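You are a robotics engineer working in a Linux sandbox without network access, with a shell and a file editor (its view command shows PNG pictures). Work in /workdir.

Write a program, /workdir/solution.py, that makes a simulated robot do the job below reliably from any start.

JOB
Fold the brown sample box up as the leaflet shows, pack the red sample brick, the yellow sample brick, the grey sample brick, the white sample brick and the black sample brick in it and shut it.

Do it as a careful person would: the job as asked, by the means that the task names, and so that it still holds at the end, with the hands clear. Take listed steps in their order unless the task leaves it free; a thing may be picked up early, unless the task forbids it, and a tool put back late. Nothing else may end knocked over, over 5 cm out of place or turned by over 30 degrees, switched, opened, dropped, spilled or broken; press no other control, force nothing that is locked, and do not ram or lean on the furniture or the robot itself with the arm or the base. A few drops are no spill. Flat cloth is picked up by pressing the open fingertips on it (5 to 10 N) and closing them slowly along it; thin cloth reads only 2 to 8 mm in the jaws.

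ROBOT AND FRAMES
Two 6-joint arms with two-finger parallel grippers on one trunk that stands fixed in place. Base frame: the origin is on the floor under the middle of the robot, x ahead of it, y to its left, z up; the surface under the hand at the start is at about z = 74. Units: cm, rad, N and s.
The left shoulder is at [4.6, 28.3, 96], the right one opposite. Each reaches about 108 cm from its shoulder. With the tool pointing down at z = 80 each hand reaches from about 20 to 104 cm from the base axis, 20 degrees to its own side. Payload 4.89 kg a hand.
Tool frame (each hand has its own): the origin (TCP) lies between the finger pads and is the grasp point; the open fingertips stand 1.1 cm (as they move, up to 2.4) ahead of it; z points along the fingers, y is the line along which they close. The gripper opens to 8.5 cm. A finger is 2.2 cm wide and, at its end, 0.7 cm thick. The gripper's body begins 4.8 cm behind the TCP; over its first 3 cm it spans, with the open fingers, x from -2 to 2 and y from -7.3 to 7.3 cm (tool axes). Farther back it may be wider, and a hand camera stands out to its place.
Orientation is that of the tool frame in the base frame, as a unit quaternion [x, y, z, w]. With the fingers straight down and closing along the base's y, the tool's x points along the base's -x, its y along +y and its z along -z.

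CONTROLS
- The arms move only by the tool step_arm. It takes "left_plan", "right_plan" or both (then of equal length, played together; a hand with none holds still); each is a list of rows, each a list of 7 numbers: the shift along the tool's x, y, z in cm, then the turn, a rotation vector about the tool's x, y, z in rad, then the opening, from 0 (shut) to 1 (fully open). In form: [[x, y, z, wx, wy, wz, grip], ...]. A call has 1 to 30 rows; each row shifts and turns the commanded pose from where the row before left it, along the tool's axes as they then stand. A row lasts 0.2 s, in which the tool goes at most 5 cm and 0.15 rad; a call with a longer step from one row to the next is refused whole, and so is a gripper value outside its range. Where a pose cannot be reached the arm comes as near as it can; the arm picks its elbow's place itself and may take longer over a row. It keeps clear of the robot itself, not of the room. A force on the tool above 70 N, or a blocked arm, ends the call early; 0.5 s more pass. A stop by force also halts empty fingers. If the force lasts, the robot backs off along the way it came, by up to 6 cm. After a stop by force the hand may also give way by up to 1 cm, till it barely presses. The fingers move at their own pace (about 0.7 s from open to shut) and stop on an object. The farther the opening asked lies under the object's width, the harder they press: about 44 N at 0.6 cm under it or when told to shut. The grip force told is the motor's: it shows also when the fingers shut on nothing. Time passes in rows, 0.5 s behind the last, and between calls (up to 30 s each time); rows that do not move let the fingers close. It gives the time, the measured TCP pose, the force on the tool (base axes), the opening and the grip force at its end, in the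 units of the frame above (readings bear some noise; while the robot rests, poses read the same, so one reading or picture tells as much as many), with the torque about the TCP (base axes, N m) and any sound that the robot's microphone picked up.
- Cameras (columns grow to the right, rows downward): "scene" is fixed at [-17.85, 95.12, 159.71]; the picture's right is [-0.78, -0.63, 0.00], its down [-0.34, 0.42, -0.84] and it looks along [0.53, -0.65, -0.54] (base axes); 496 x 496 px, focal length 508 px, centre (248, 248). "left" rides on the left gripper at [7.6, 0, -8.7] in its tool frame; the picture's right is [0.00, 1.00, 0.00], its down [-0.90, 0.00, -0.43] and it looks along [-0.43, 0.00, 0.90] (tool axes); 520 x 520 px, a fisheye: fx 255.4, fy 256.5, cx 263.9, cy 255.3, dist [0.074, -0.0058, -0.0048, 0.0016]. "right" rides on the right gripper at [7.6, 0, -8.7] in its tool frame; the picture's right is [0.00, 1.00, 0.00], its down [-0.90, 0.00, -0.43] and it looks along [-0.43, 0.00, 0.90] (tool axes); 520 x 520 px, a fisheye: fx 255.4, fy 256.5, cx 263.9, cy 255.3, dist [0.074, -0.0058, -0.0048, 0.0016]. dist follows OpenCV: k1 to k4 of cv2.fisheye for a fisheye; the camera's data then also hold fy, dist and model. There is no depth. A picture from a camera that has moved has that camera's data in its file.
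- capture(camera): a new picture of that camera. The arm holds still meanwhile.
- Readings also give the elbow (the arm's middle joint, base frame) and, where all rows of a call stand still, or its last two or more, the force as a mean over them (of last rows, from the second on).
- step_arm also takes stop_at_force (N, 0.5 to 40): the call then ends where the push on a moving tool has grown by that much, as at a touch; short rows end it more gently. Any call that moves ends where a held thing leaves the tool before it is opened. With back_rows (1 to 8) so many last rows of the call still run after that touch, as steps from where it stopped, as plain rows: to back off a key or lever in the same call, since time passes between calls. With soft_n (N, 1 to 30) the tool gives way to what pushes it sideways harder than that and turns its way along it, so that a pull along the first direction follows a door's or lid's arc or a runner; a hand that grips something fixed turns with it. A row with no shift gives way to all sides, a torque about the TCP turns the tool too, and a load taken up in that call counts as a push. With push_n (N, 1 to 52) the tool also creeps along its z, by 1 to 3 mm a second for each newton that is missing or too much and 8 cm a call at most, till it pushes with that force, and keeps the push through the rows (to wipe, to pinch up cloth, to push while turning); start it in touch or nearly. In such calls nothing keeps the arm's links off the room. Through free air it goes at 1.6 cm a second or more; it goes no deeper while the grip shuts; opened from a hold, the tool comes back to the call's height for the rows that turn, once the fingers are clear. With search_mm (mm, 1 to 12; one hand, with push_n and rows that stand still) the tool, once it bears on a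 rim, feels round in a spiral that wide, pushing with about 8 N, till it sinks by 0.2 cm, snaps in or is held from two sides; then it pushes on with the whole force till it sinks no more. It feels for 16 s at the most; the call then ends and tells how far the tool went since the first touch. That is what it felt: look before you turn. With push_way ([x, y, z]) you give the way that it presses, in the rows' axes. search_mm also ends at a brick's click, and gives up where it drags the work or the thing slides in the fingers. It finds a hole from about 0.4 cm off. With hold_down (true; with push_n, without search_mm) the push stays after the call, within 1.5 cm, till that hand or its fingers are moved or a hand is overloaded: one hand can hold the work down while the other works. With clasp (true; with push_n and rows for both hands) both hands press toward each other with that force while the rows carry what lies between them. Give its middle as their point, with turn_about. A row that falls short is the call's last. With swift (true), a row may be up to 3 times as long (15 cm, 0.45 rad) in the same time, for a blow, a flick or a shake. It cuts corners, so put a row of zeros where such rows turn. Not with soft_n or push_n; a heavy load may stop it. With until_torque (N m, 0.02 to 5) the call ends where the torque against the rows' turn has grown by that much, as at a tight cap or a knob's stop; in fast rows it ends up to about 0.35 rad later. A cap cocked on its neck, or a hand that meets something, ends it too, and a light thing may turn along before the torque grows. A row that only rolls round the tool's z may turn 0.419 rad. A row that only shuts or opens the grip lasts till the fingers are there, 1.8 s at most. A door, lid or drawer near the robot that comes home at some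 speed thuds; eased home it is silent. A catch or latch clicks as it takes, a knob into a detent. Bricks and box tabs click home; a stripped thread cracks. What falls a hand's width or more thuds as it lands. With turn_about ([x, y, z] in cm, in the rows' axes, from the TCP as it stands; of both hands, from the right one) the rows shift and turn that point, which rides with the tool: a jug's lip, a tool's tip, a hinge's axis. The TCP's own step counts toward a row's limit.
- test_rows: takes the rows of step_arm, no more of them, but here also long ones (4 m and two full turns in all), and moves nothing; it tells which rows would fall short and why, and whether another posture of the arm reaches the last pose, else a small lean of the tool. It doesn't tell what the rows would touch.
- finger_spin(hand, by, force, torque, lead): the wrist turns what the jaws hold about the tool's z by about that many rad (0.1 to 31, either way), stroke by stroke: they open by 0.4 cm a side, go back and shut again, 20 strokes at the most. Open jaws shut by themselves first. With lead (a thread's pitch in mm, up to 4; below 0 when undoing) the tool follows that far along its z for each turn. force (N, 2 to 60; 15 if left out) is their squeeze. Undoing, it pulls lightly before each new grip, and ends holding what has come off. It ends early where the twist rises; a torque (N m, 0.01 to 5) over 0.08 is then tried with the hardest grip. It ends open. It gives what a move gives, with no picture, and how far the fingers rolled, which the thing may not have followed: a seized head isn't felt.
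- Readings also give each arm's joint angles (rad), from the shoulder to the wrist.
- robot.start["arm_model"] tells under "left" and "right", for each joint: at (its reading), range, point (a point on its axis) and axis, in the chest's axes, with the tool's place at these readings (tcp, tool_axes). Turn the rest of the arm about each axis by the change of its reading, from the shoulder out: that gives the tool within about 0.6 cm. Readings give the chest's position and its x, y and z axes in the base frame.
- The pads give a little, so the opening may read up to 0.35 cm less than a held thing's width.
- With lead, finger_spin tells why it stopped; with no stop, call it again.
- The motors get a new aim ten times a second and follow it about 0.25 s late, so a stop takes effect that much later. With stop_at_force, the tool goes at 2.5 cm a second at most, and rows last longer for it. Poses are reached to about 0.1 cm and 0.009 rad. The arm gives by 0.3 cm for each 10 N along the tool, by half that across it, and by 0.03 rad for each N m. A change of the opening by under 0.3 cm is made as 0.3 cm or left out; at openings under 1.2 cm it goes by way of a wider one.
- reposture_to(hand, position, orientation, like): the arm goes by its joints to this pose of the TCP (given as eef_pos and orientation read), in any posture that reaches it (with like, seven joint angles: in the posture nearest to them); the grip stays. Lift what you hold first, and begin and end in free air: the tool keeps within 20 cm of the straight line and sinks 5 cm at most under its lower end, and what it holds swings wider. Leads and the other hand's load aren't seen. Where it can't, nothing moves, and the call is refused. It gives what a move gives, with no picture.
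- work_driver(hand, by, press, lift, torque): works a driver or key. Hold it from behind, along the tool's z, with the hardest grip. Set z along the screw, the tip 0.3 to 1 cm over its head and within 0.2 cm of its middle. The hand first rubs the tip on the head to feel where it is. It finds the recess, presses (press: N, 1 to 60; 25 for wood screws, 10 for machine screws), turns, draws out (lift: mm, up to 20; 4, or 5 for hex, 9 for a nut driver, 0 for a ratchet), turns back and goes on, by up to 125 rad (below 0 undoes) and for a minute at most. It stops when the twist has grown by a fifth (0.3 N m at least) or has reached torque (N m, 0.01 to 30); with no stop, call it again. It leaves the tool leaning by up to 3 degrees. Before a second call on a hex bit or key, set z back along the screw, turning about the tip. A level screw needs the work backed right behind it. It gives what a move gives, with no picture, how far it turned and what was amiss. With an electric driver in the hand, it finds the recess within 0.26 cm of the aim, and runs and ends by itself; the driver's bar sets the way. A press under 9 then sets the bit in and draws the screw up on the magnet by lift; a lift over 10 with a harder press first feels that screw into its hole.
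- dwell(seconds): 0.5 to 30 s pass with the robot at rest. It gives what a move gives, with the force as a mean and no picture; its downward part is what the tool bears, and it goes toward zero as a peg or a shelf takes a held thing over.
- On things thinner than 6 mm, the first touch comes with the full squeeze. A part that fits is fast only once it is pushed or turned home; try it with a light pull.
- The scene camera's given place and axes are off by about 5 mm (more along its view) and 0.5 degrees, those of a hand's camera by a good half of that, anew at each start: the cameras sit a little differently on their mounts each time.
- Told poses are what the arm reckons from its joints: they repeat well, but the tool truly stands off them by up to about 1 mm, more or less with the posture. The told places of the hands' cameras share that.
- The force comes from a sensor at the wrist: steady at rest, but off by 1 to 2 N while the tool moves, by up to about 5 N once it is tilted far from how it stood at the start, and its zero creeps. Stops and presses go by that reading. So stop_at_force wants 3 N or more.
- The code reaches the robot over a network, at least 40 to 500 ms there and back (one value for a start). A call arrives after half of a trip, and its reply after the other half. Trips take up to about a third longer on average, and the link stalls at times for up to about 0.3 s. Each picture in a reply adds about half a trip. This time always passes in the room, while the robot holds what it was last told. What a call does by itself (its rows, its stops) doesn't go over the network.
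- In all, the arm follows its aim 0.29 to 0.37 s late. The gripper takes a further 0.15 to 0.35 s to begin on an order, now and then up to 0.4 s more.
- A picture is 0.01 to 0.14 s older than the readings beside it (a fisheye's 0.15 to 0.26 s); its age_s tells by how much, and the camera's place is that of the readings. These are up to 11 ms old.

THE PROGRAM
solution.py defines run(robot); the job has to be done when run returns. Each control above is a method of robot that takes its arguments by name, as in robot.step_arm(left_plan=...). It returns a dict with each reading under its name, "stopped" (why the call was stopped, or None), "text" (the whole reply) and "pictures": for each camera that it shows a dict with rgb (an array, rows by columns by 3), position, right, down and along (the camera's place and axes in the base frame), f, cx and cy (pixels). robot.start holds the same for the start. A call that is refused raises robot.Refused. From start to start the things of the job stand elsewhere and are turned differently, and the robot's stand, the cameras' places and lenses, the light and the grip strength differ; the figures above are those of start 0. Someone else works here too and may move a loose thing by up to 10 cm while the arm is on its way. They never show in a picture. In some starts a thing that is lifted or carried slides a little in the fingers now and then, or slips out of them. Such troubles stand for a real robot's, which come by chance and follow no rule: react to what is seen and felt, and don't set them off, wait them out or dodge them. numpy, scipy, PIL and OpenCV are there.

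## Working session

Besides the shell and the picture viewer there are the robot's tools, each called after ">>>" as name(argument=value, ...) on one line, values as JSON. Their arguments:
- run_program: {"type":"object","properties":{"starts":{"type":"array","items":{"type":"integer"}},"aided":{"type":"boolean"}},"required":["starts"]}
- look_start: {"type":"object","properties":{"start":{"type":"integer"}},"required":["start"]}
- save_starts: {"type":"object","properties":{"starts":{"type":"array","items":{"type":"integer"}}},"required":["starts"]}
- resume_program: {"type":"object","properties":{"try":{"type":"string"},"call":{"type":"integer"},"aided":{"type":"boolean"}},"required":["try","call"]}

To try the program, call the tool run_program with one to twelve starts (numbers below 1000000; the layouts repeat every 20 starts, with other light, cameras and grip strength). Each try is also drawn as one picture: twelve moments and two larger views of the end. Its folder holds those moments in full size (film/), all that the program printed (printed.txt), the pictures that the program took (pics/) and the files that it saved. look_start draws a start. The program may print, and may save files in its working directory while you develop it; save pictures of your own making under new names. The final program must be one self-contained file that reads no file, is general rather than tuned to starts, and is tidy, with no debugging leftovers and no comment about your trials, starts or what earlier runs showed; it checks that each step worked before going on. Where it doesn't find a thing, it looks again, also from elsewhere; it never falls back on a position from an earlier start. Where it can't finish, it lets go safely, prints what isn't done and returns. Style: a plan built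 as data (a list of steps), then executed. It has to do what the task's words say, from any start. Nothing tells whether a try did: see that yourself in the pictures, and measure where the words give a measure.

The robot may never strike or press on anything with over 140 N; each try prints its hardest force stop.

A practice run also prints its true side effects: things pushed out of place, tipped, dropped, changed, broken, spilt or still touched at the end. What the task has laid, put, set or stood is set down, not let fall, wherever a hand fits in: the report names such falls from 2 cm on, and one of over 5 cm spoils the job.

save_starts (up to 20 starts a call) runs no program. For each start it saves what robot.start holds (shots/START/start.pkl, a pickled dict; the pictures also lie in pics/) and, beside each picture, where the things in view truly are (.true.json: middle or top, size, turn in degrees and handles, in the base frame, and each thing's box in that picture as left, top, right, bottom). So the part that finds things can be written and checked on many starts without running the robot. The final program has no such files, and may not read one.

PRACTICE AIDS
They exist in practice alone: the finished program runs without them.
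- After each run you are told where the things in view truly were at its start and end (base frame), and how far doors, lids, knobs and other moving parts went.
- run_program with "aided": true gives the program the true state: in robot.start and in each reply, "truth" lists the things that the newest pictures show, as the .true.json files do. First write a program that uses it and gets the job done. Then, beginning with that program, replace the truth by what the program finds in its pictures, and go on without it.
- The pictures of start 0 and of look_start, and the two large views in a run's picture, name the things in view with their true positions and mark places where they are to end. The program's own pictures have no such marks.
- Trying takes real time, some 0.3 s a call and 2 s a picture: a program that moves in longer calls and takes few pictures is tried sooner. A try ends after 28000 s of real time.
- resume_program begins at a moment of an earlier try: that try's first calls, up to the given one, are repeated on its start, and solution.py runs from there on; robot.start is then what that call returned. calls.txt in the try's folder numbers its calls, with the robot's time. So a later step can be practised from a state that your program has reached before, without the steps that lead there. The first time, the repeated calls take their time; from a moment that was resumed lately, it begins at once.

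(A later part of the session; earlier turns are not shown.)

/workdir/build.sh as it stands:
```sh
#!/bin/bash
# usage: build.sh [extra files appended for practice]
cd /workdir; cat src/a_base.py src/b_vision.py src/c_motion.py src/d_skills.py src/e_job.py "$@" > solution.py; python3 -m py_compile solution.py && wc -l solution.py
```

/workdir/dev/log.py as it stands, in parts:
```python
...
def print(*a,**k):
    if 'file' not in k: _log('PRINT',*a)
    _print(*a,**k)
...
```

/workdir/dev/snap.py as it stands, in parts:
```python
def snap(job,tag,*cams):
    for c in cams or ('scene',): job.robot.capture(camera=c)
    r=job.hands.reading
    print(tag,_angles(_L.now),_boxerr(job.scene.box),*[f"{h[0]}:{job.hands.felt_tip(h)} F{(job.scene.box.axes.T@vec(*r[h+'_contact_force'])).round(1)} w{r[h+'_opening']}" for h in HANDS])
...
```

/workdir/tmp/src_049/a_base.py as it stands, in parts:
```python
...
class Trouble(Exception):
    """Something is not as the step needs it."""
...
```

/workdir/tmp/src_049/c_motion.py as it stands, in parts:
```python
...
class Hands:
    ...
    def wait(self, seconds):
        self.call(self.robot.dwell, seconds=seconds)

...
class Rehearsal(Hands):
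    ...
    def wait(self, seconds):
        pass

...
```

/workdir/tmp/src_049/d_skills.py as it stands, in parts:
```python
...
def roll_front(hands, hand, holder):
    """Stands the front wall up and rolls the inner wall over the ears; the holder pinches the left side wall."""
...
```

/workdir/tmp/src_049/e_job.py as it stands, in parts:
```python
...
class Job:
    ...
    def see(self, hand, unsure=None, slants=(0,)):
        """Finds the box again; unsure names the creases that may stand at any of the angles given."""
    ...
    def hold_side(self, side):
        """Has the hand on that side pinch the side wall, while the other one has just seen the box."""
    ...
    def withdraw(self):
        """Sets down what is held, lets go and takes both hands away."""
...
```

View /workdir/runs/049_start306/film.png

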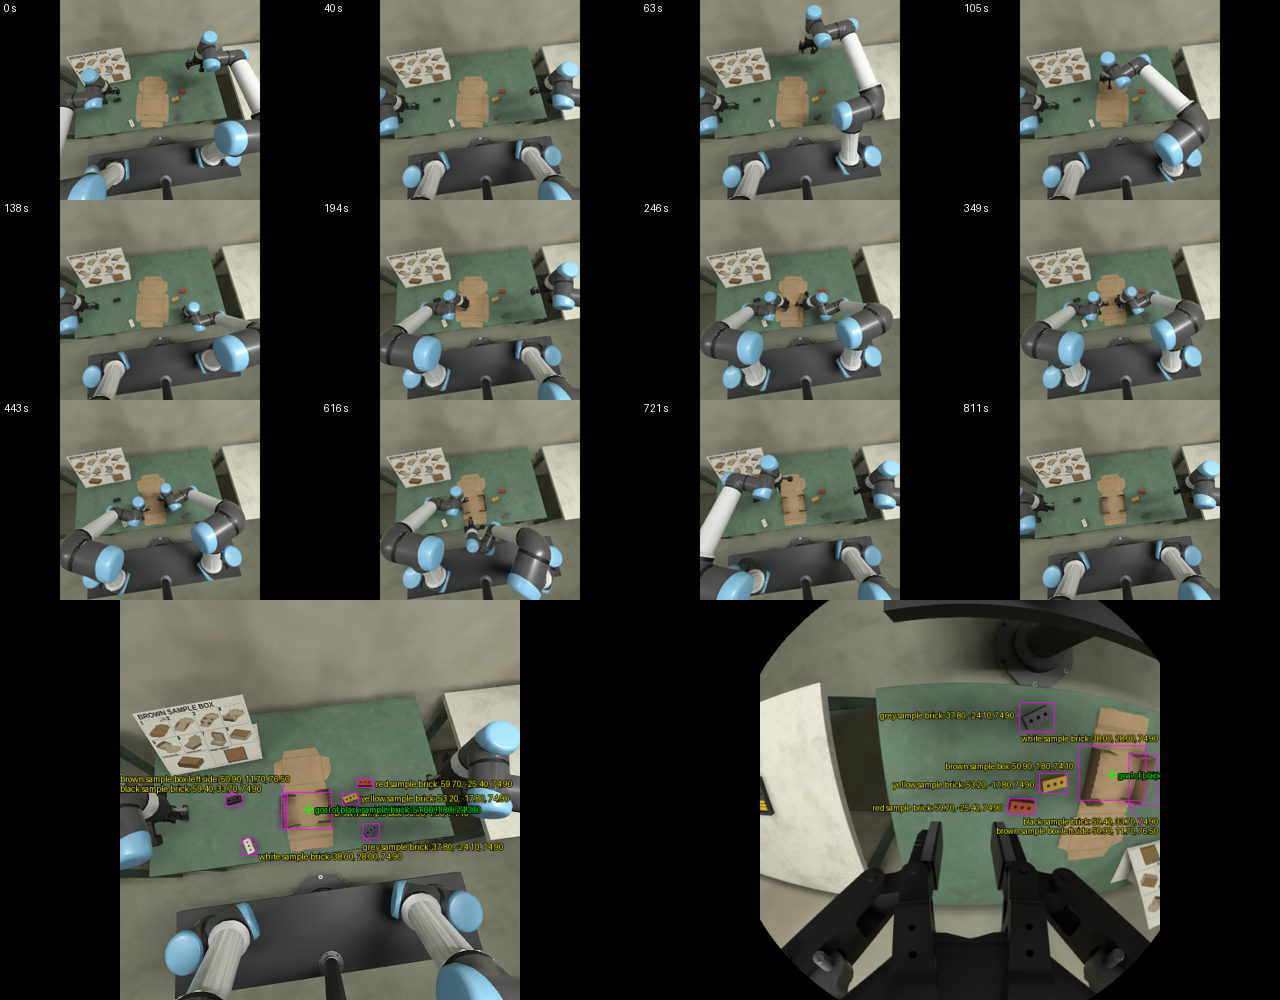

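```bash
cd /workdir && for r in runs/049_* runs/048_*; do echo "$(basename $r): $(grep -E 'roll_front>roll_front:[0-9]+ +l:' $r/log.txt | sed 's/.*l:\(.*\) r[0-9].*/\1/' | tr '\n' '|') W $(grep -E 'roll_front>roll_front:[0-9]+ +r:' $r/log.txt | tail -3 | sed 's/.* w\([0-9.]*\) r.*/\1/' | tr '\n' ' ')"; done; echo; for r in runs/049_* runs/048_*; do echo "$(basename $r): $(grep -E 'raise_back>raise_back:[0-9]+ +l:' $r/log.txt | sed 's/.*l:\(.*\) r[0-9].*/\1/' | tr '\n' '|')"; done
```

```text
049_start300: [-9.81  1.95  3.95] F[-1. -0. -1.] w0.29|[-9.82  1.89  0.84] F[-1.  1.  1.] w0.29| W 1.72 0.96 1.43 
049_start305: [-9.42  2.06  3.92] F[ 0. -0. -1.] w0.28|[-9.46  2.13  0.86] F[-0. -0.  3.] w0.28| W 1.48 0.93 1.52 
049_start306: [-9.65  1.82  3.89] F[ 0. -0. -0.] w0.31|[-9.56  2.13  2.24] F[-1. -2. 35.] w0.28| W 1.33 0.65 1.55 
049_start308: [-9.6   1.98  3.91] F[ 1.  0. -1.] w0.27|[-9.65  1.99  0.71] F[0. 1. 1.] w0.27| W 1.65 0.93 1.53 
049_start309: [-9.58  2.06  3.84] F[ 1. -1. -1.] w0.29|[-9.58  2.1   0.7 ] F[1. 0. 2.] w0.29| W 1.92 0.96 1.48 
049_start310: [-9.61  1.94  3.93] F[ 0. -0. -0.] w0.27|[-9.61  1.99  0.79] F[ 1. -0.  2.] w0.27| W 1.60 0.92 1.51 
049_start313: [-9.66  1.7   3.96] F[ 0. -0.  0.] w0.28|[-9.7   1.71  0.86] F[0. 0. 3.] w0.28| W 1.88 1.04 1.43 
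049_start316: [-9.57  2.09  3.95] F[-0.  0. -1.] w0.28|[-9.61  2.07  0.73] F[0. 1. 1.] w0.28| W 1.72 0.92 1.53 
049_start318: [-9.56  1.82  3.83] F[ 1. -1. -2.] w0.28|[-9.55  1.91  0.71] F[1. 1. 0.] w0.28| W 1.76 0.92 1.56 
049_start319: [-9.59  1.94  3.87] F[-0.  1. -1.] w0.28|[-9.56  1.96  0.76] F[1. 1. 2.] w0.28| W 1.72 0.96 1.52 
048_start21: [-9.64  1.87  3.92] F[ 0. -0.  0.] w0.29|[-9.67  1.84  0.82] F[1. 0. 2.] w0.29| W 1.68 0.92 1.56 
048_start22: [-9.6   1.97  3.88] F[ 0. -0. -1.] w0.30|[-9.58  1.97  0.7 ] F[-0.  0.  0.] w0.30| W 2.00 1.96 1.48 
048_start23: [-9.76  1.91  3.93] F[ 1.  0. -0.] w0.28|[-9.7   1.86  0.78] F[0. 1. 1.] w0.28| W 1.83 1.08 1.43 
048_start24: [-9.54  2.03  3.9 ] F[ 1.  0. -1.] w0.28|[-9.56  2.06  0.8 ] F[1. 1. 1.] w0.28| W 1.71 0.91 1.50 
048_start27: [-9.59  2.01  3.88] F[ 1. -1. -1.] w0.27|[-9.6   2.02  0.78] F[1. 0. 1.] w0.27| W 1.65 0.97 1.49 
048_start31: [-9.65  1.97  3.9 ] F[ 0. -0. -1.] w0.29|[-9.63  2.02  0.77] F[0. 1. 1.] w0.29| W 1.75 0.91 1.56 
048_start32: [-9.57  2.06  3.83] F[1. 0. 0.] w0.28|[-9.51  2.15  0.69] F[1. 2. 1.] w0.28| W 1.81 0.92 1.55 
048_start34: [-9.86  2.08  3.94] F[-0.  0.  0.] w0.28|[-9.86  2.13  0.81] F[-0.  2.  2.] w0.32| W 1.85 1.68 1.71 
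048_start35: [-9.54  2.    3.87] F[ 1.  1. -1.] w0.29|[-9.57  2.06  0.78] F[1. 1. 2.] w0.29| W 2.21 2.08 1.80 
048_start37: [-9.73  2.08  3.94] F[ 0. -0. -0.] w0.28|[-9.73  2.12  0.74] F[1. 2. 2.] w0.33| W 1.93 1.60 1.48 

049_start300: [-9.81  1.82  2.69] F[-1. -0. -1.] w0.29|[-9.78  1.88  0.81] F[-2. -0.  2.] w0.29|
049_start305: [-9.52  2.04  2.75] F[ 0. -1. -2.] w0.28|[-9.53  2.06  0.92] F[-1. -0.  0.] w0.28|
049_start306: 
049_start308: [-9.58  1.9   2.58] F[ 0.  0. -0.] w0.27|[-9.6   1.95  0.68] F[-0.  0.  0.] w0.27|
049_start309: [-9.59  1.96  2.58] F[ 0. -0. -1.] w0.29|[-9.57  2.05  0.66] F[0. 0. 0.] w0.31|
049_start310: [-9.56  1.92  2.65] F[ 0. -0. -0.] w0.27|[-9.56  1.94  0.77] F[-0. -0.  1.] w0.32|
049_start313: [-9.74  1.72  2.75] F[ 1. -0. -1.] w0.28|[-9.72  1.65  0.88] F[ 0. -0.  1.] w0.28|
049_start316: [-9.67  1.96  2.52] F[ 0. -0. -2.] w0.28|[-9.66  1.96  0.65] F[-0. -0.  0.] w0.28|
049_start318: [-9.65  1.77  2.53] F[ 1. -0. -2.] w0.28|[-9.61  1.83  0.7 ] F[ 0. -1. -0.] w0.28|
049_start319: [-9.59  1.98  2.55] F[ 0.  1. -1.] w0.28|[-9.58  2.    0.76] F[-0.  0.  0.] w0.28|
048_start21: [-9.65  1.87  2.61] F[ 1. -1.  0.] w0.29|[-9.69  1.89  0.81] F[ 1. -1.  1.] w0.29|
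048_start22: [-9.54  1.93  2.66] F[ 0. -1. -0.] w0.30|[-9.58  1.95  0.77] F[-1.  0.  0.] w0.33|
048_start23: [-9.74  1.76  2.62] F[ 0.  0. -1.] w0.28|[-9.63  1.78  0.72] F[-0.  0.  2.] w0.28|
048_start24: [-9.57  1.94  2.56] F[ 1.  0. -1.] w0.28|[-9.56  1.96  0.79] F[-0.  1.  1.] w0.32|
048_start27: [-9.62  1.91  2.59] F[ 0. -0. -1.] w0.27|[-9.59  1.86  0.74] F[-0. -0.  1.] w0.32|
048_start31: [-9.64  1.85  2.58] F[ 0. -1.  0.] w0.29|[-9.6   1.81  0.73] F[-1. -1.  1.] w0.29|
048_start32: [-9.52  2.02  2.49] F[ 1.  0. -0.] w0.28|[-9.48  2.07  0.65] F[ 0. -0.  0.] w0.28|
048_start34: [-9.93  1.94  2.63] F[ 0.  1. -0.] w0.28|[-9.84  1.94  0.78] F[-1.  0.  1.] w0.32|
048_start35: [-9.57  1.93  2.59] F[ 0. -0. -1.] w0.29|[-9.52  1.94  0.77] F[-0. -0. -0.] w0.32|
048_start37: [-9.73  1.99  2.64] F[ 1.  0. -1.] w0.28|[-9.67  2.04  0.79] F[-0.  0.  1.] w0.33|
```

```bash
cd /workdir && for r in runs/049_* runs/048_*; do echo "$(basename $r): $(grep -E '>carry:[0-9]+ ' $r/log.txt | awk 'NR%3==0' | sed 's/.* [lr]:\(.*\) r[0-9].*/\1/' | tr '\n' '|')"; done; awk '/===== pack the black/{p=1} /===== fold the left wing/{p=0} p' runs/049_start316/log.txt | grep -v "MISFIT\|FIT\|hover\|park" | cut -c1-260 | head -70
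```

```text
049_start300: [9.56 2.05 0.78] F[-0.  0. -0.] w0.29|[-0.11 -7.08  1.25] F[ 1. -1. -2.] w0.91|[ 0.3  -7.34  0.88] F[ 0. -1. -3.] w0.91|
049_start305: [9.63 1.97 0.74] F[ 0. -2.  6.] w0.28|[-0.04 -7.03  1.17] F[ 0.  0. -4.] w0.93|[-0.03 -6.75  0.94] F[ 1.  0. -4.] w0.93|
049_start306: [9.57 1.93 0.77] F[-0. -0. -0.] w0.28|
049_start308: [9.65 2.13 0.74] F[1. 0. 0.] w0.27|[ 0.02 -7.02  1.64] F[ 3. -0.  8.] w0.96|[ 0.25 -6.91  1.43] F[-0.  1. -3.] w0.96|
049_start309: [9.68 2.03 0.81] F[ 0. -1.  5.] w0.29|[-0.03 -7.07  1.26] F[ 0.  0. -2.] w0.91|[-0.1  -6.7   0.96] F[ 0.  0. -4.] w0.91|
049_start310: [9.66 2.01 0.79] F[-0. -0.  0.] w0.27|[-0.03 -6.98  1.15] F[-0.  1. -1.] w0.92|[ 0.13 -6.89  0.85] F[ 1. -0. -2.] w0.92|
049_start313: [9.66 2.03 0.72] F[0. 0. 0.] w0.28|[-0.03 -7.    1.17] F[-0.  0. -3.] w0.92|[ 0.29 -7.13  0.87] F[ 0.  0. -4.] w0.92|
049_start316: [9.66 1.98 0.69] F[0. 0. 0.] w0.28|[ 0.02 -7.13  1.17] F[-1.  0. -3.] w0.92|[-0.17 -6.73  0.96] F[-0.  0. -4.] w0.92|
049_start318: [ 7.87 12.13  2.24] F[-1. -0. -2.] w0.28|[-8.98  4.06  2.32] F[ 1. -1. -5.] w0.96|[12.04  5.39  2.13] F[ 0.  1. -5.] w0.92|
049_start319: [9.68 2.13 0.74] F[-0.  0.  0.] w0.28|[ 0.01 -7.09  1.18] F[-0.  1. -2.] w0.92|[ 0.18 -6.84  0.91] F[ 0.  1. -2.] w0.92|
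048_start21: [9.67 1.94 0.77] F[0. 0. 2.] w0.29|[-0.07 -7.14  1.21] F[ 0.  1. -1.] w0.92|[ 0.11 -7.13  0.93] F[ 1.  1. -1.] w0.92|
048_start22: [9.76 2.03 0.85] F[-1.  0. -0.] w0.30|[ 0.03 -6.98  1.18] F[ 1.  2. -3.] w0.96|[-0.06 -6.66  1.  ] F[ 1.  1. -4.] w0.96|
048_start23: [9.61 2.08 0.73] F[ 0. -0. -0.] w0.28|[-0.03 -7.01  1.2 ] F[-0.  0. -2.] w0.93|[ 0.45 -7.09  0.88] F[-0.  0. -4.] w0.93|
048_start24: [9.47 2.02 0.71] F[-0.  1. -1.] w0.28|[-0.   -7.1   1.27] F[-1.  1. -2.] w0.91|[ 0.01 -6.75  0.83] F[-0.  1. -3.] w0.91|
048_start27: [-9.72  2.16  0.88] F[1. 0. 0.] w0.27|[-0.19 -7.07  1.07] F[0. 0. 0.] w0.92|[-0.22 -6.83  0.91] F[ 0. -0. -3.] w0.92|
048_start31: [9.59 2.11 0.77] F[0. 0. 1.] w0.29|[-0.09 -6.99  1.16] F[-0.  1. -3.] w0.91|[-0.27 -6.9   0.98] F[-0.  0. -3.] w0.91|
048_start32: [-9.72  2.15  1.31] F[-0. -4. 16.] w0.28|[-0.13 -7.08  1.3 ] F[-0.  1. -3.] w0.92|[-0.14 -6.93  0.86] F[ 0.  1. -3.] w0.92|
048_start34: [-9.63  1.91  0.72] F[-0. -1.  2.] w0.28|[-0.04 -7.04  1.29] F[-1. -0. -1.] w0.94|[ 0.16 -7.17  1.03] F[-0.  0. -2.] w0.94|[ 0.08 -7.    1.2 ] F[-0. -0. -1.] w0.94|
048_start35: [9.53 1.98 0.74] F[-0. -0.  2.] w0.29|[-0.19 -7.02  1.26] F[-1.  0. -3.] w0.96|[-0.24 -6.7   0.94] F[-1.  0. -3.] w0.96|
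048_start37: [-9.76  2.02  0.78] F[-0.  1.  3.] w0.28|[-0.01 -7.09  1.13] F[ 1.  1. -0.] w0.95|[ 0.07 -7.06  1.04] F[-0.  1. -3.] w0.95|
[454 889s] ===== pack the black brick
[458 893s] capture left 50 see>look>capture:1385
[462 899s] capture left 51 find_brick>look>capture:1385
[462 899s]   BRICKS black(66.6,19.0,148,h1.9)
[463 901s] pack>move_brick>reach:776  l:[-25.03  15.06  10.02] F[-1.  1. -0.] w8.48 r2 
[464 902s] pack>move_brick>reach:778  l:[-24.99  15.14   3.68] F[-0.  0. -0.] w8.48 r2 
[465 904s] pack>move_brick:1177  l:[-24.99  15.16   1.2 ] F[-0.  0. -0.] w8.48 r1 stop_at_force=8 
[466 906s] pack>move_brick:1179  l:[-24.99  15.16   0.52] F[-0. -0.  0.] w6.36 r4 
[467 907s] lower_into_tray>reach>rise:764  l:[-25.01  15.16   3.46] F[ 0.  0. -2.] w6.36 r1 
[468 912s] move_brick>lower_into_tray>reach:776  l:[-16.33   2.22   5.2 ] F[-1.  1. -1.] w5.19 r19 stopped in row 17 (left hand): the held thing left the tool; the commanded pose is now the measured one
[468 912s] PRINT Could not pack the black brick: the black brick slipped out.
[475 925s] capture right 52 see>look>capture:1385
[482 940s] capture left 53 find_brick>look>capture:1385
[482 940s]   BRICKS black(55.7,11.7,38,h1.9)
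[483 946s] pack>move_brick>reach:776  l:[-17.64   4.28   9.95] F[-0.  0. -0.] w8.48 r22 
[484 947s] pack>move_brick>reach:778  l:[-17.62   4.32   3.67] F[-0.  0. -0.] w8.48 r2 
[485 949s] pack>move_brick:1177  l:[-17.61   4.36   1.16] F[ 0.  1. -1.] w8.48 r1 stop_at_force=8 
[486 951s] pack>move_brick:1179  l:[-17.62   4.37   0.49] F[-0.  1. -0.] w6.36 r4 
[487 952s] lower_into_tray>reach>rise:764  l:[-17.65   4.34   3.54] F[-0.  1. -2.] w6.36 r1 
[488 954s] move_brick>lower_into_tray>reach:776  l:[-15.29   0.66   5.15] F[-1.  0. -1.] w5.19 r5 stopped in row 5 (left hand): the held thing left the tool; the commanded pose is now the measured one
[488 954s] PRINT Could not pack the black brick: the black brick slipped out.
[495 967s] capture right 54 see>look>capture:1385
[502 982s] capture left 55 find_brick>look>capture:1385
[502 982s]   BRICKS black(54.8,11.0,28,h1.9)
[503 988s] pack>move_brick>reach:776  l:[-17.01   3.47   9.97] F[-1.  0. -0.] w8.48 r21 
[504 989s] pack>move_brick>reach:778  l:[-16.89   3.45   3.66] F[ 0.  1. -0.] w8.48 r2 
[505 991s] pack>move_brick:1177  l:[-16.94   3.41   1.11] F[ 0.  0. -0.] w8.48 r1 stop_at_force=8 
[506 993s] pack>move_brick:1179  l:[-16.94   3.42   0.43] F[-0.  0. -1.] w6.36 r4 
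[507 994s] lower_into_tray>reach>rise:764  l:[-16.93   3.42   3.56] F[ 0.  0. -1.] w6.36 r1 
[508 996s] move_brick>lower_into_tray>reach:776  l:[-15.1    0.34   5.3 ] F[-0.  0. -1.] w5.19 r4 stopped in row 4 (left hand): the held thing left the tool; the commanded pose is now the measured one
[508 996s] PRINT Could not pack the black brick: the black brick slipped out.
[515 1010s] capture right 56 see>look>capture:1385
[522 1024s] capture left 57 find_brick>look>capture:1385
[522 1024s]   BRICKS black(53.3,10.2,14,h1.9)
[523 1031s] pack>move_brick>reach:776  l:[-16.15   1.83  10.05] F[-1.  0. -0.] w8.48 r23 
[524 1032s] pack>move_brick>reach:778  l:[-16.12   1.94   3.71] F[ 0.  1. -0.] w8.48 r2 
[525 1034s] pack>move_brick:1177  l:[-16.11   1.93   1.18] F[-0.  0. -0.] w8.48 r1 stop_at_force=8 
[526 1036s] pack>move_brick:1179  l:[-16.11   1.93   0.5 ] F[ 0.  1. -0.] w6.36 r4 
[527 1037s] lower_into_tray>reach>rise:764  l:[-16.11   1.86   3.51] F[-0.  1. -1.] w6.36 r1 
[528 1038s] move_brick>lower_into_tray>reach:776  l:[-15.08   0.28   5.69] F[-0.  1. -2.] w6.36 r2 
[529 1040s] move_brick>lower_into_tray>reach:778  l:[-15.09   0.36   5.66] F[-0. -0. -2.] w6.36 r1 
[530 1041s] pack>move_brick>lower_into_tray:1165  l:[-7.1   0.34  3.27] F[-0.  1. -1.] w6.36 r4 
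[531 1043s] pack>move_brick>lower_into_tray:1166  l:[-7.11  0.4   1.08] F[-0.  1. -1.] w6.36 r1 stop_at_force=5 
[532 1044s] pack>move_brick>lower_into_tray:1168  l:[-6.39  0.4   1.01] F[-1. -0. -1.] w6.36 r1 
[533 1045s] pack>move_brick:1193  l:[-6.39  0.38  0.78] F[-0. -0. -0.] w6.36 r1 stop_at_force=5 stopped in row 1 (left hand): the force on the tool changed by as much as was asked; the commanded pose now lies on the row's line, as far along as the tool got
[534 1048s] pack>move_brick:1196  l:[-6.38  0.38  1.08] F[-0.  0. -1.] w7.41 r3 
[535 1049s] pack>move_brick>rise:764  l:[-6.39  0.41  8.01] F[-0.  1. -2.] w7.41 r2 
[540 1058s] capture left 58 see>look>capture:1385
```

```bash
cd /workdir && cat dev/resume.py; echo ------; cat dev/snap.py; echo ------; cat dev/x.py; echo ------; cat tmp/sub.py; ls runs/049_start306 | head -60; cat tmp/p1.txt tmp/p2.txt | grep -A2 FAIL; cat tmp/p1.txt tmp/p2.txt | grep -c " ok "; cat tmp/p1.txt tmp/p2.txt | grep " ok " | awk '{for(i=1;i<=NF;i++) if($i=="leaf" && $(i+1)<2) print}'
```

```text
def run(robot):
    r=_Robot(robot); st=MAKE_STATE(r) if 'MAKE_STATE' in globals() else _pk.load(open(STATE,'rb'))
    r.start=dict(robot.start,arm_model=st.pop('arm_model'),**st.pop('chest')); job=Job(r); _L.job=job
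    job.scene.__dict__.update(st.pop('scene')); job.hands.aims=st.pop('aims'); job.hands.clicks=st.pop('heard'); k=st.pop('next'); job.__dict__.update(st)
    _L.n=int(STATE.split('_')[-1][:-4])
    if 'EXPERIMENT' in globals(): return EXPERIMENT(job)
    for step in PLAN[k:]:
        if not attempt(job,step): break
    print(f'{_L.n} calls, {_L.clock:.0f} s, real {_time.time()-_L.t0:.0f} s;',_angles(_L.T))
------

def snap(job,tag,*cams):
    for c in cams or ('scene',): job.robot.capture(camera=c)
    r=job.hands.reading
    print(tag,_angles(_L.now),_boxerr(job.scene.box),*[f"{h[0]}:{job.hands.felt_tip(h)} F{(job.scene.box.axes.T@vec(*r[h+'_contact_force'])).round(1)} w{r[h+'_opening']}" for h in HANDS])
def here(job,box,holding,left,right,**folds):
    job.scene.box=Place(*box); job.holding=holding; job.scene.folds.update({k.replace('_',' '):v for k,v in folds.items()})
    job.hands.aims={h:opened(job.hands.measured(h),w) for h,w in zip(HANDS,(left,right))}
------
STATE='/workdir/runs/041_start0/state_08_316.pkl'
def EXPERIMENT(job):
    hands=job.hands; hand='right'
    at = pose(vec(ROLL_U, FRONT_WALL_V, 1.4), frame(-Z, -V), 3.2)
    hands.reach(hand, shifted(at,4*Z))
    hands.move(hand,[at])
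    hands.move(hand,[pose(vec(ROLL_U, FRONT_WALL_V, 1.4), frame(-Z, -V), 0.6)]*4)
    snap(job,f'pinched {hands.clicks}','right')
    for z in (1.0,0.7,0.4,0.1,-0.2):
        hands.move(hand,[pose(vec(ROLL_U, FRONT_WALL_V, z), frame(-Z, -V), 0.6)]*2)
        snap(job,f'down {z} {hands.clicks}','right')
    hands.settle(hand)
    hands.grip(hand,3.2)
    snap(job,f'open {hands.clicks}','right')
    seat_front(hands,hand)
    snap(job,f'seat {hands.clicks}','right')
------
def sub(f,a,b,n=1):
    f={'a':'src/a_base.py','v':'src/b_vision.py','m':'src/c_motion.py','k':'src/d_skills.py','j':'src/e_job.py'}.get(f,f)
    s=open('/workdir/'+f).read(); assert s.count(a)==n,(f,a,s.count(a)); open('/workdir/'+f,'w').write(s.replace(a,b))
def cut(f,a,b,new):
    f={'a':'src/a_base.py','v':'src/b_vision.py','m':'src/c_motion.py','k':'src/d_skills.py','j':'src/e_job.py'}.get(f,f)
    s=open('/workdir/'+f).read(); assert s.count(a)==1,(a,s.count(a)); i=s.index(a); j=s.index(b,i+1) if b else len(s); open('/workdir/'+f,'w').write(s[:i]+new+s[j:])
cal_044.pkl
cal_064.pkl
calls.txt
film
film.png
fit_100.pkl
fit_108.pkl
fit_129.pkl
fit_140.pkl
fit_153.pkl
fit_157.pkl
fit_165.pkl
fit_184.pkl
fit_192.pkl
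fit_200.pkl
fit_213.pkl
fit_226.pkl
fit_238.pkl
fit_246.pkl
fit_259.pkl
fit_272.pkl
fit_325.pkl
fit_329.pkl
fit_335.pkl
fit_339.pkl
fit_345.pkl
fit_349.pkl
fit_355.pkl
fit_359.pkl
fit_365.pkl
fit_369.pkl
log.txt
pics
printed.txt
solution.py
state_00_64.pkl
state_01_129.pkl
state_02_153.pkl
state_03_184.pkl
state_04_213.pkl
state_05_226.pkl
state_06_259.pkl
state_07_272.pkl
state_08_371.pkl
1009 FAIL pack the red brick Trouble('the arms have no room to move brick')
    [('pack', 1741), ('put_aside', 1605), ('plan_move', 1590), ('choose', 23), ('choose', 821)]
       box(57,-20,71) leaf(74,38,-83)
--
1029 FAIL fold one side wall up Trouble('the arms have no room to start side')
    [('fold_first_side', 1621), ('plan_start', 1530), ('choose', 23), ('choose', 821)]
       box(72,-16,69) leaf(72,30,-90)
--
1044 FAIL fold one side wall up Trouble('the arms have no room to start side')
    [('fold_first_side', 1621), ('plan_start', 1530), ('choose', 23), ('choose', 821)]
       box(72,2,101) leaf(68,45,-102)
57
1006 ok (-1, 'left', 0, 0, 1) (51,-18,-90) (55,0,-180) (47,-11,-150) aside 4/0 leaf -0.2 box-leaf 15.0 sim 1029s calls 533 pics 59 cpu 32
1026 ok (1, 'left', 0, 0, -1) (51,-10,-90) (55,0,180) (47,-11,-150) aside 1/0 leaf 1.6 box-leaf 9.1 sim 976s calls 489 pics 56 cpu 35
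```

```bash
cd /workdir && cat src/a_base.py | sed -n 1,200p
```

```text
"""Fold the sample box up, pack the five sample bricks in it and shut it.

Lengths are in cm, angles in degrees. The box has a frame of its own: the origin lies on the table
under the middle of its floor, U points to its right side wall and V to its lid. PLAN, at the end of
this file, lists the steps; run() executes them and checks each one.
"""
import contextlib
import copy
import itertools
import re
from collections import namedtuple

import cv2
import numpy as np
from scipy.optimize import least_squares
from scipy.spatial import cKDTree
from scipy.spatial.distance import cdist
from scipy.spatial.transform import Rotation

TABLE = 74.0
CARD = 0.25
U, V, Z = np.eye(3)
HANDS = ('left', 'right')
OTHER = {'left': 'right', 'right': 'left'}
SIDE = {-1: 'left', 1: 'right'}


class Trouble(Exception):
    """Something is not as the step needs it."""


# ---------------------------------------------------------------------------------- geometry

def vec(*values):
    return np.array(values, float)


def unit(v):
    return v / np.linalg.norm(v)


def cross(a, b):
    return vec(a[1] * b[2] - a[2] * b[1], a[2] * b[0] - a[0] * b[2], a[0] * b[1] - a[1] * b[0])


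def sin(degrees):
    return np.sin(np.radians(degrees))


def cos(degrees):
    return np.cos(np.radians(degrees))


def wrap(degrees):
    return (degrees + 180) % 360 - 180


def turn(axis, degrees):
    """The rotation matrix about a unit axis."""
    k = np.array([[0, -axis[2], axis[1]], [axis[2], 0, -axis[0]], [-axis[1], axis[0], 0]])
    return np.eye(3) + sin(degrees) * k + (1 - cos(degrees)) * k @ k


def frame(z, y):
    """The tool's axes with the fingers pointing along z and closing along y."""
    return np.column_stack([cross(y, z), y, z])


class Place:
    """A frame that lies on the table."""

    def __init__(self, x, y, yaw):
        self.x, self.y, self.yaw = float(x), float(y), float(wrap(yaw))
        self.origin, self.axes = vec(x, y, TABLE), turn(Z, yaw)

    def to_base(self, points):
        return self.origin + points @ self.axes.T

    def from_base(self, points):
        return (points - self.origin) @ self.axes

    def locate(self, place):
        """Where a place that is given in this frame lies in the base frame."""
        return Place(*self.to_base(vec(place.x, place.y, 0))[:2], self.yaw + place.yaw)

    def distance(self, other):
        return np.hypot(self.x - other.x, self.y - other.y)

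    def near(self, other, cm, degrees):
        return self.distance(other) < cm and abs(wrap(self.yaw - other.yaw)) < degrees


ROOM = Place(0, 0, 0)


# ------------------------------------------------------------------------ the box and the bricks

def cut_pattern():
    """The blank's panels: name -> (parent, a point on the crease, outward direction, corners)."""
    def strip(v0, half0, v1, half1):
        return [(-half0, v0), (half0, v0), (half1, v1), (-half1, v1)]

    panels = {
        'floor': (None, (0, 0), U, strip(-7.4, 9.65, 7.4, 9.65)),
        'front wall': ('floor', (0, -7.4), -V, strip(-7.4, 9.78, -12.15, 9.78)),
        'wall top': ('front wall', (0, -12.15), -V, strip(-12.15, 9.35, -12.8, 9.35)),
        'inner wall': ('wall top', (0, -12.8), -V, strip(-12.8, 9.35, -17.33, 9.1)),
        'back wall': ('floor', (0, 7.4), V, strip(7.4, 9.65, 12.15, 9.65)),
        'lid': ('back wall', (0, 12.15), V, strip(12.15, 9.22, 25.85, 9.22)),
        'flap': ('lid', (0, 25.85), V, strip(25.85, 8.65, 29.6, 7.5)),
    }
    halves = {
        'side': ('floor', (9.65, 0), (1, 0), [(9.65, -7.2), (14.25, -7.2), (14.25, 7.2), (9.65, 7.2)]),
        'front ear': ('{} side', (0, -7.2), (0, -1),
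                      [(9.95, -7.2), (14.1, -7.2), (14.1, -11.05), (13.1, -13.05), (9.95, -13.05)]),
        'back ear': ('{} side', (0, 7.2), (0, 1),
                     [(9.95, 7.2), (14.1, 7.2), (14.1, 10.5), (13.1, 12.5), (9.95, 12.5)]),
        'tab': ('inner wall', (0, -17.33), (0, -1), [(3.6, -17.33), (7.1, -17.33), (7.1, -17.67), (3.6, -17.67)]),
        'wing': ('lid', (9.22, 0), (1, 0),
                 [(9.22, 12.7), (9.95, 12.85), (10.8, 13.45), (11.7, 14.7), (13, 17), (13, 23.65), (9.22, 25.1)]),
    }
    for side, name in SIDE.items():
        for part, (parent, (u, v), (du, dv), corners) in halves.items():
            panels[f'{name} {part}'] = (parent.format(name), (side * u, v), vec(side * du, dv, 0),
                                        [(side * a, b) for a, b in corners])
    return {name: (parent, vec(*crease, CARD / 2), cross(outward, Z),
                   np.array([(u, v, z) for z in (0, CARD) for u, v in corners]))
            for name, (parent, crease, outward, corners) in panels.items()}


PANELS = cut_pattern()


def box_solids(place, folds):
    """The corners of each panel in the base frame, with the creases at these angles."""
    frames, solids = {None: (place.axes, place.origin)}, []
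    for name, (parent, crease, axis, corners) in PANELS.items():
        axes, origin = frames[parent]
        if folds.get(name):
            folded = axes @ turn(axis, folds[name])
            axes, origin = folded, origin + (axes - folded) @ crease
        frames[name] = axes, origin
        solids.append(origin + corners @ axes.T)
    return solids


def surface(solids, density=1):
    """Points spread over convex solids, for telling how near the hands come."""
    points = [np.zeros((0, 3))]
    for corners in solids:
        rim = np.linspace(corners, np.roll(corners, 1, axis=0), 9 * density).reshape(-1, 3)
        points.append(np.linspace(rim, corners.mean(0), 3 * density, endpoint=False).reshape(-1, 3))
    return np.vstack(points)


BRICKS = ('red', 'yellow', 'grey', 'white', 'black')
BRICK_LENGTH = 6.4
BRICK_SECTIONS = ((3.0, 1.9), (1.9, 3.0))


class Brick(namedtuple('Brick', 'place width height')):
    """A brick that lies on a face or on a long side; its length runs along its place's U."""

    def corners(self):
        signs = np.array([(u, v, z) for z in (0, 1) for u, v in ((-1, -1), (1, -1), (1, 1), (-1, 1))])
        return self.place.to_base(signs * (BRICK_LENGTH / 2, self.width / 2, self.height))
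```

```bash
cd /workdir && cat > dev/x.py <<'EOF'
STATE='/workdir/runs/049_start306/state_07_272.pkl'
def EXPERIMENT(job):
    hands=job.hands
    job.withdraw()
    FR={'front wall':range(0,91,10),'wall top':(0,30,60,85),'inner wall':(0,30,60,95)}
    for stop in (7,8,10,13,17):
        job.hold_side(-1)
        real=hands.move; count=[0]
        def move(*a,**k):
            count[0]+=1
            if count[0]>=stop: raise Trouble('abort')
            return real(*a,**k)
        hands.move=move
        try: roll_front(hands,'right','left')
        except Trouble: pass
        hands.move=real
        snap(job,f'abort {stop} clicks {hands.clicks}','scene','right')
        job.withdraw(); hands.wait(5)
        try: job.see('right',FR)
        except Trouble as e: print(e)
        snap(job,f'rest {stop}','scene')
        print({k:round(v) for k,v in job.scene.folds.items()})
EOF
./build.sh dev/log.py dev/snap.py dev/x.py dev/resume.py
```

```text
1959 solution.py
```

>>> resume_program(try="049_start306", call=272, aided=true)

```text
start 306: the program ran to its end; ended at 1141 s after 232 calls; force stops 0; side effects: none; picture: runs/050_start306/film.png
truly, at the start (base frame, cm): brown sample box middle [49.0, 3.1, 74.1], turned -99.0 degrees; red sample brick middle [59.7, -25.4, 74.9], turned 83.0 degrees; brown sample box inside top [49.1, 3.1, 74.3], turned -99.0 degrees; yellow sample brick middle [53.2, -17.8, 74.9], turned -74.0 degrees; grey sample brick middle [36.9, -17.5, 74.9], turned 119.0 degrees; white sample brick middle [37.1, 22.0, 74.9], turned -161.0 degrees; black sample brick middle [59.4, 33.7, 74.9], turned 100.0 degrees; brown sample box left side middle [50.8, 15.0, 74.1], turned to 0.0 degrees (shut 90.0, open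 0.0); brown sample box left back ear middle [60.4, 13.5, 74.1], turned to 0.0 degrees (shut 90.0, open 0.0); brown sample box left front ear middle [40.9, 16.5, 74.1], turned to -0.0 degrees (shut 90.0, open 0.0); brown sample box right lid wing middle [66.4, -10.7, 74.1], turned to 0.0 degrees (shut 90.0, open 0.0); brown sample box left lid wing middle [69.7, 11.1, 74.1], turned to 0.0 degrees (shut 90.0, open 0.0); brown sample box right back ear middle [56.8, -10.2, 74.1], turned to 0.0 degrees (shut 90.0, open 0.0); leaflet middle [86.1, 41.5, 87.3], turned -85.0 degrees; brown sample box back wall middle [58.6, 1.6, 74.1], turned to -0.0 degrees (shut 90.0, open 0.0); brown sample box front wall middle [39.3, 4.6, 74.1], turned to -0.0 degrees (shut 90.0, open 0.0)
truly, at the end (base frame, cm): brown sample box middle [50.4, 1.7, 74.2], turned -90.0 degrees; red sample brick middle [59.7, -25.4, 74.9], turned 83.0 degrees; brown sample box inside top [50.6, 1.7, 74.3], turned -90.0 degrees; yellow sample brick middle [53.2, -17.8, 74.9], turned -74.0 degrees; grey sample brick middle [37.8, -24.1, 74.9], turned 119.0 degrees; white sample brick middle [38.0, 28.0, 74.9], turned -161.0 degrees; black sample brick middle [59.4, 33.7, 74.9], turned 100.0 degrees; brown sample box right back ear middle [57.5, -5.5, 76.8], turned to 91.2 degrees (shut 90.0, open 0.0); brown sample box right side middle [50.5, -8.2, 76.5], turned to 83.4 degrees (shut 90.0, open 0.0); brown sample box inner wall middle [42.2, 1.7, 79.8], turned to 36.9 degrees (shut 90.0, open 0.0); brown sample box right front ear middle [43.3, -5.3, 76.8], turned to 88.3 degrees (shut 90.0, open 0.0); brown sample box back wall middle [60.2, 1.8, 74.2], turned to -0.0 degrees (shut 90.0, open 0.0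); brown sample box wall top middle [40.2, 1.7, 78.2], turned to 56.0 degrees (shut 90.0, open 0.0); brown sample box left back ear middle [57.3, 9.0, 76.7], turned to 94.3 degrees (shut 90.0, open 0.0); brown sample box front wall middle [41.6, 1.7, 76.0], turned to 52.0 degrees (shut 90.0, open 0.0); brown sample box right lid wing middle [69.8, -9.2, 74.2], turned to 1.0 degrees (shut 90.0, open 0.0)
truly, parts that move: brown sample box left side turns from 90 (shut) to 0 (open) degrees: 0 at the start, 0 to 142.5 on the way, 84.2 at the end; brown sample box left back ear turns from 90 (shut) to 0 (open) degrees: 0 at the start, -17.7 to 160.7 on the way, 94.3 at the end; brown sample box left front ear turns from 90 (shut) to 0 (open) degrees: -0 at the start, -17.7 to 161.8 on the way, 89.5 at the end; brown sample box right lid wing turns from 90 (shut) to 0 (open) degrees: 0 at the start, 0 to 1.4 on the way, 1 at the end; brown sample box left lid wing turns from 90 (shut) to 0 (open) degrees: 0 at the start, 0 to 1.5 on the way, 1.1 at the end; brown sample box right back ear turns from 90 (shut) to 0 (open) degrees: 0 at the start, -13.8 to 157 on the way, 91.2 at the end; brown sample box back wall turns from 90 (shut) to 0 (open) degrees: -0 at the start, -0.3 to 1.7 on the way, -0 at the end; brown sample box front wall turns from 90 (shut) to 0 (open) degrees: -0 at the start, -0.1 to 90.7 on the way, 52 at the end
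94 LFe=96 RBe=92 RFe=95 Rs=83 Wt=38 err([ 0.   -0.17],-0.4,t0) l:[-38.13  -6.67  34.05] F[ 0.4 -0.5 -0.4] w3.19 r:[ 7.62  2.31 19.05] F[-0.1  0.3  0.1] w4.59
{'right side': 85, 'left side': 87, 'left front ear': 93, 'left back ear': 93, 'right front ear': 93, 'right back ear': 93, 'front wall': 60, 'wall top': 0, 'inner wall': 30}
abort 8 clicks 0 Fw=91 Iw=10 LBe=94 LFe=96 Ls=90 RFe=97 Rs=90 Wt=91 err([ 0.12 -0.09],1.0,t0) l:[-9.56  1.88  0.72] F[-0.4  1.3  0.3] w0.31 r:[ 1.37 -5.79  3.22] F[-1.8 -3.8  7.3] w4.03
rest 8 Fw=51 Iw=2 LBe=94 LFe=96 RBe=92 RFe=95 Rs=83 Wt=48 err([-0.04 -0.07],-0.6,t0) l:[-38.25  -6.39  33.93] F[ 0.4 -0.4 -0.1] w3.19 r:[ 7.56  3.51 19.14] F[0.3 0.3 0.3] w4.28
{'right side': 85, 'left side': 86, 'left front ear': 93, 'left back ear': 93, 'right front ear': 93, 'right back ear': 93, 'front wall': 50, 'wall top': 0, 'inner wall': 60}
abort 10 clicks 0 Fw=89 Iw=31 LBe=94 LFe=90 Ls=90 RFe=92 Rs=91 Wt=98 err([-0.03 -0.07],0.4,t0) l:[-9.66  1.92  0.8 ] F[ 1.5 -0.3 -0.2] w0.31 r:[ 1.46 -5.89  2.3 ] F[-3.2 -1.6  7.2] w3.47
rest 10 Fw=51 Iw=13 LBe=94 LFe=90 RBe=91 RFe=89 Rs=83 Wt=56 err([-0.05  0.12],-0.7,t0) l:[-38.3   -6.23  34.02] F[ 0.9 -0.7 -0.2] w3.19 r:[ 7.62  3.66 18.96] F[ 0.2 -0.2  0. ] w3.63
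{'right side': 85, 'left side': 86, 'left front ear': 93, 'left back ear': 93, 'right front ear': 93, 'right back ear': 93, 'front wall': 70, 'wall top': 0, 'inner wall': 60}
abort 13 clicks 0 Fw=88 Iw=60 LBe=94 LFe=90 Ls=90 RFe=90 Rs=90 Wt=95 err([-0.07  0.01],-0.8,t0) l:[-9.75  1.82  0.81] F[ 1.4 -3.4  0.8] w0.28 r:[ 1.33 -5.97  1.03] F[-0.7  4.3  6.5] w4.0
rest 13 Fw=52 Iw=37 LBe=94 Ls=84 RBe=91 RFe=89 Rs=83 Wt=56 err([0.02 0.1 ],-0.6,t0) l:[-38.28  -6.2   34.04] F[ 0.4 -0.8  0. ] w3.19 r:[ 7.76  4.11 19.22] F[ 0.2 -0.1  0. ] w5.05
{'right side': 85, 'left side': 86, 'left front ear': 93, 'left back ear': 93, 'right front ear': 93, 'right back ear': 93, 'front wall': 70, 'wall top': 0, 'inner wall': 95}
abort 17 clicks 0 Fw=89 Iw=63 LBe=94 LFe=90 Ls=90 RFe=90 Rs=90 Wt=95 err([ 0.06 -0.35],-1.7,t0) l:[-9.56  1.68  0.75] F[ 2.5 -6.   1. ] w0.31 r:[ 1.28 -6.73  1.  ] F[-1.1  7.   5.6] w4.37
rest 17 Fw=52 Iw=37 LBe=94 RBe=91 RFe=88 Rw=1 Rs=83 Wt=56 err([ 0.05 -0.26],-0.3,t0) l:[-38.27  -6.51  33.97] F[ 0.4 -0.4 -0.6] w3.19 r:[ 7.64  4.28 19.33] F[ 0.1 -1.  -0.2] w5.36
{'right side': 85, 'left side': 86, 'left front ear': 93, 'left back ear': 93, 'right front ear': 93, 'right back ear': 93, 'front wall': 50, 'wall top': 85, 'inner wall': 95}
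```

```bash
cd /workdir && ls runs/050_start306/pics | grep png | tr '\n' ' '; grep -E "roll_front>" runs/050_start306/log.txt | tail -38 | cut -c1-200; echo; grep -E "roll_front>roll_front" runs/049_start300/log.txt | cut -c1-200; cat tmp/mont.py
```

```text
318_right.png 331_left.png 339_right.png 350_scene.png 351_right.png 364_right.png 365_scene.png 372_left.png 380_right.png 392_scene.png 393_right.png 407_right.png 408_scene.png 415_left.png 423_right.png 438_scene.png 439_right.png 452_right.png 453_scene.png 460_left.png 468_right.png 485_scene.png 486_right.png 501_right.png 502_scene.png 509_left.png 517_right.png 539_scene.png 540_right.png 555_right.png 556_scene.png [293 645s] EXPERIMENT>roll_front>reach:776  r:[ -1.87 -14.29  12.4 ] F[-1. -0.  1.] w0.00 r30 
[294 648s] EXPERIMENT>roll_front>reach:776  r:[ -6.02 -20.94   9.96] F[-1. -1.  1.] w0.00 r9 
[295 650s] EXPERIMENT>roll_front>reach:778  r:[ -6.02 -20.95   9.97] F[-1. -1.  0.] w0.00 r1 
[333 740s] EXPERIMENT>roll_front>reach:776  r:[ -2.37 -14.88  12.08] F[-1. -1.  1.] w0.00 r30 
[334 743s] EXPERIMENT>roll_front>reach:776  r:[ -6.   -20.99   9.98] F[-1. -1.  1.] w0.00 r10 
[335 744s] EXPERIMENT>roll_front>reach:778  r:[ -6.02 -20.99   9.99] F[-1. -1.  1.] w0.00 r1 
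[375 837s] EXPERIMENT>roll_front>reach:776  r:[ -1.79 -14.    12.35] F[-1. -1.  1.] w0.00 r30 
[376 840s] EXPERIMENT>roll_front>reach:776  r:[ -5.86 -21.01   9.95] F[-2. -1.  1.] w0.00 r9 
[377 841s] EXPERIMENT>roll_front>reach:778  r:[ -6.08 -21.     9.99] F[-1. -1.  1.] w0.00 r1 
[419 937s] EXPERIMENT>roll_front>reach:776  r:[ -1.96 -13.73  12.28] F[-1. -1.  0.] w0.00 r30 
[420 940s] EXPERIMENT>roll_front>reach:776  r:[ -6.02 -20.89   9.83] F[-1. -1.  1.] w0.00 r9 
[421 941s] EXPERIMENT>roll_front>reach:778  r:[ -6.05 -21.01   9.97] F[-1. -2.  0.] w0.00 r1 
[467 1052s] EXPERIMENT>roll_front>reach:776  r:[ -2.53 -14.67  12.11] F[-1. -1.  1.] w0.00 r30 
[468 1055s] EXPERIMENT>roll_front>reach:776  r:[ -6.01 -20.92  10.01] F[-2. -2.  1.] w0.00 r10 
[469 1056s] EXPERIMENT>roll_front>reach:778  r:[ -6.03 -20.93  10.  ] F[-1. -2.  1.] w0.00 r1 
[485 1096s] EXPERIMENT>roll_front>wait:716  l:[-9.57  1.68  0.75] F[ 3. -6.  1.] w0.31 r0 seconds=2 

[273 546s] roll_front>roll_front>reach:776  r:[ -2.32 -15.21  12.23] F[ 1. -1.  1.] w0.00 r30 
[274 549s] roll_front>roll_front>reach:776  r:[ -5.96 -21.05  10.19] F[ 1. -1.  2.] w0.00 r10 
[275 550s] roll_front>roll_front>reach:778  r:[ -6.08 -21.01   9.95] F[ 1. -1.  2.] w0.00 r1 
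[276 551s] roll_front>roll_front:1083  l:[-9.81  1.95  3.95] F[-1. -0. -1.] w0.29 r4 
[277 553s] roll_front>roll_front:1084  r:[ -6.03 -16.49   0.8 ] F[ 1. -2.  2.] w0.00 r4 
[278 554s] roll_front>roll_front:1085  l:[-9.82  1.89  0.84] F[-1.  1.  1.] w0.29 r4 
[279 556s] roll_front>roll_front:1090  r:[ -6.06 -15.14   3.57] F[ 0. -3.  0.] w0.00 r6 
[280 558s] roll_front>roll_front:1090  r:[ -3.55 -13.9    5.61] F[-1. -3.  0.] w4.63 r6 
[281 563s] roll_front>roll_front:1090  r:[ 1.44 -5.73  3.64] F[ 0. -1.  6.] w4.73 r19 
[282 564s] roll_front>roll_front:1090  r:[ 1.43 -5.85  3.03] F[-1. -1.  6.] w4.16 r3 
[283 566s] roll_front>roll_front:1090  r:[ 1.38 -6.03  2.69] F[-1. -1.  7.] w3.69 r3 
[284 567s] roll_front>roll_front:1092  r:[ 1.42 -5.96  2.27] F[-2. -0.  7.] w3.59 r3 
[285 569s] roll_front>roll_front:1092  r:[ 1.46 -5.85  1.56] F[-1. -0.  1.] w3.59 r3 stopped in row 3 (right hand): the held thing left the tool; the commanded pose is now the measured one
[286 570s] roll_front>roll_front:1092  r:[ 1.45 -5.87  1.55] F[ 1. -1.  6.] w3.59 r1 
[287 571s] roll_front>roll_front:1092  r:[ 1.45 -5.88  0.69] F[-1. -3.  5.] w3.64 r3 
[288 572s] roll_front>roll_front:1094  r:[ 1.5  -6.3   0.54] F[-1. -1.  0.] w2.81 r3 
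[289 575s] roll_front>roll_front:1094  r:[ 1.47 -6.63  0.59] F[-1. -1.  2.] w2.29 r3 
[290 577s] roll_front>roll_front:1094  r:[ 1.49 -6.92  0.6 ] F[-2.  1.  2.] w1.72 r3 
[291 578s] roll_front>roll_front:1094  r:[ 1.51 -7.11  0.57] F[ 1. -2.  1.] w0.96 r3 
[292 581s] roll_front>roll_front>wait:716  l:[-9.87  2.02  0.78] F[-2.  3. -0.] w0.31 r0 seconds=2 
[293 582s] roll_front>roll_front:1096  r:[ 1.51 -7.11  0.56] F[ 0.  0. -0.] w1.43 r3 
import sys, cv2, numpy as np
def mont(files, out, cols, scale=1.0, labels=None):
    ims=[cv2.imread(f) if isinstance(f,str) else f for f in files]
    ims=[cv2.resize(i,None,fx=scale,fy=scale,interpolation=cv2.INTER_AREA if scale<1 else cv2.INTER_CUBIC) for i in ims]
    h=max(i.shape[0] for i in ims); w=max(i.shape[1] for i in ims)
    rows=(len(ims)+cols-1)//cols
    M=np.zeros((rows*h,cols*w,3),np.uint8)
    for k,i in enumerate(ims):
        r,c=divmod(k,cols); M[r*h:r*h+i.shape[0],c*w:c*w+i.shape[1]]=i
        cv2.putText(M,str(labels[k]) if labels else str(k),(c*w+4,r*h+16),0,0.55,(0,255,255),2)
    cv2.imwrite(out,M)
if __name__=='__main__':
    import os
    fs=sys.argv[4:]
    mont(fs,sys.argv[1],int(sys.argv[2]),float(sys.argv[3]),[os.path.basename(f)[:-4] for f in fs])
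```

```bash
cd /workdir && grep -E "move:" runs/050_start306/log.txt | tail -16 | cut -c1-220; cd runs/050_start306/pics; python3 /workdir/tmp/mont.py /workdir/tmp/m.png 3 1.0 439_right.png 486_right.png 540_right.png 452_right.png 501_right.png 555_right.png
```

```text
(no output)
```

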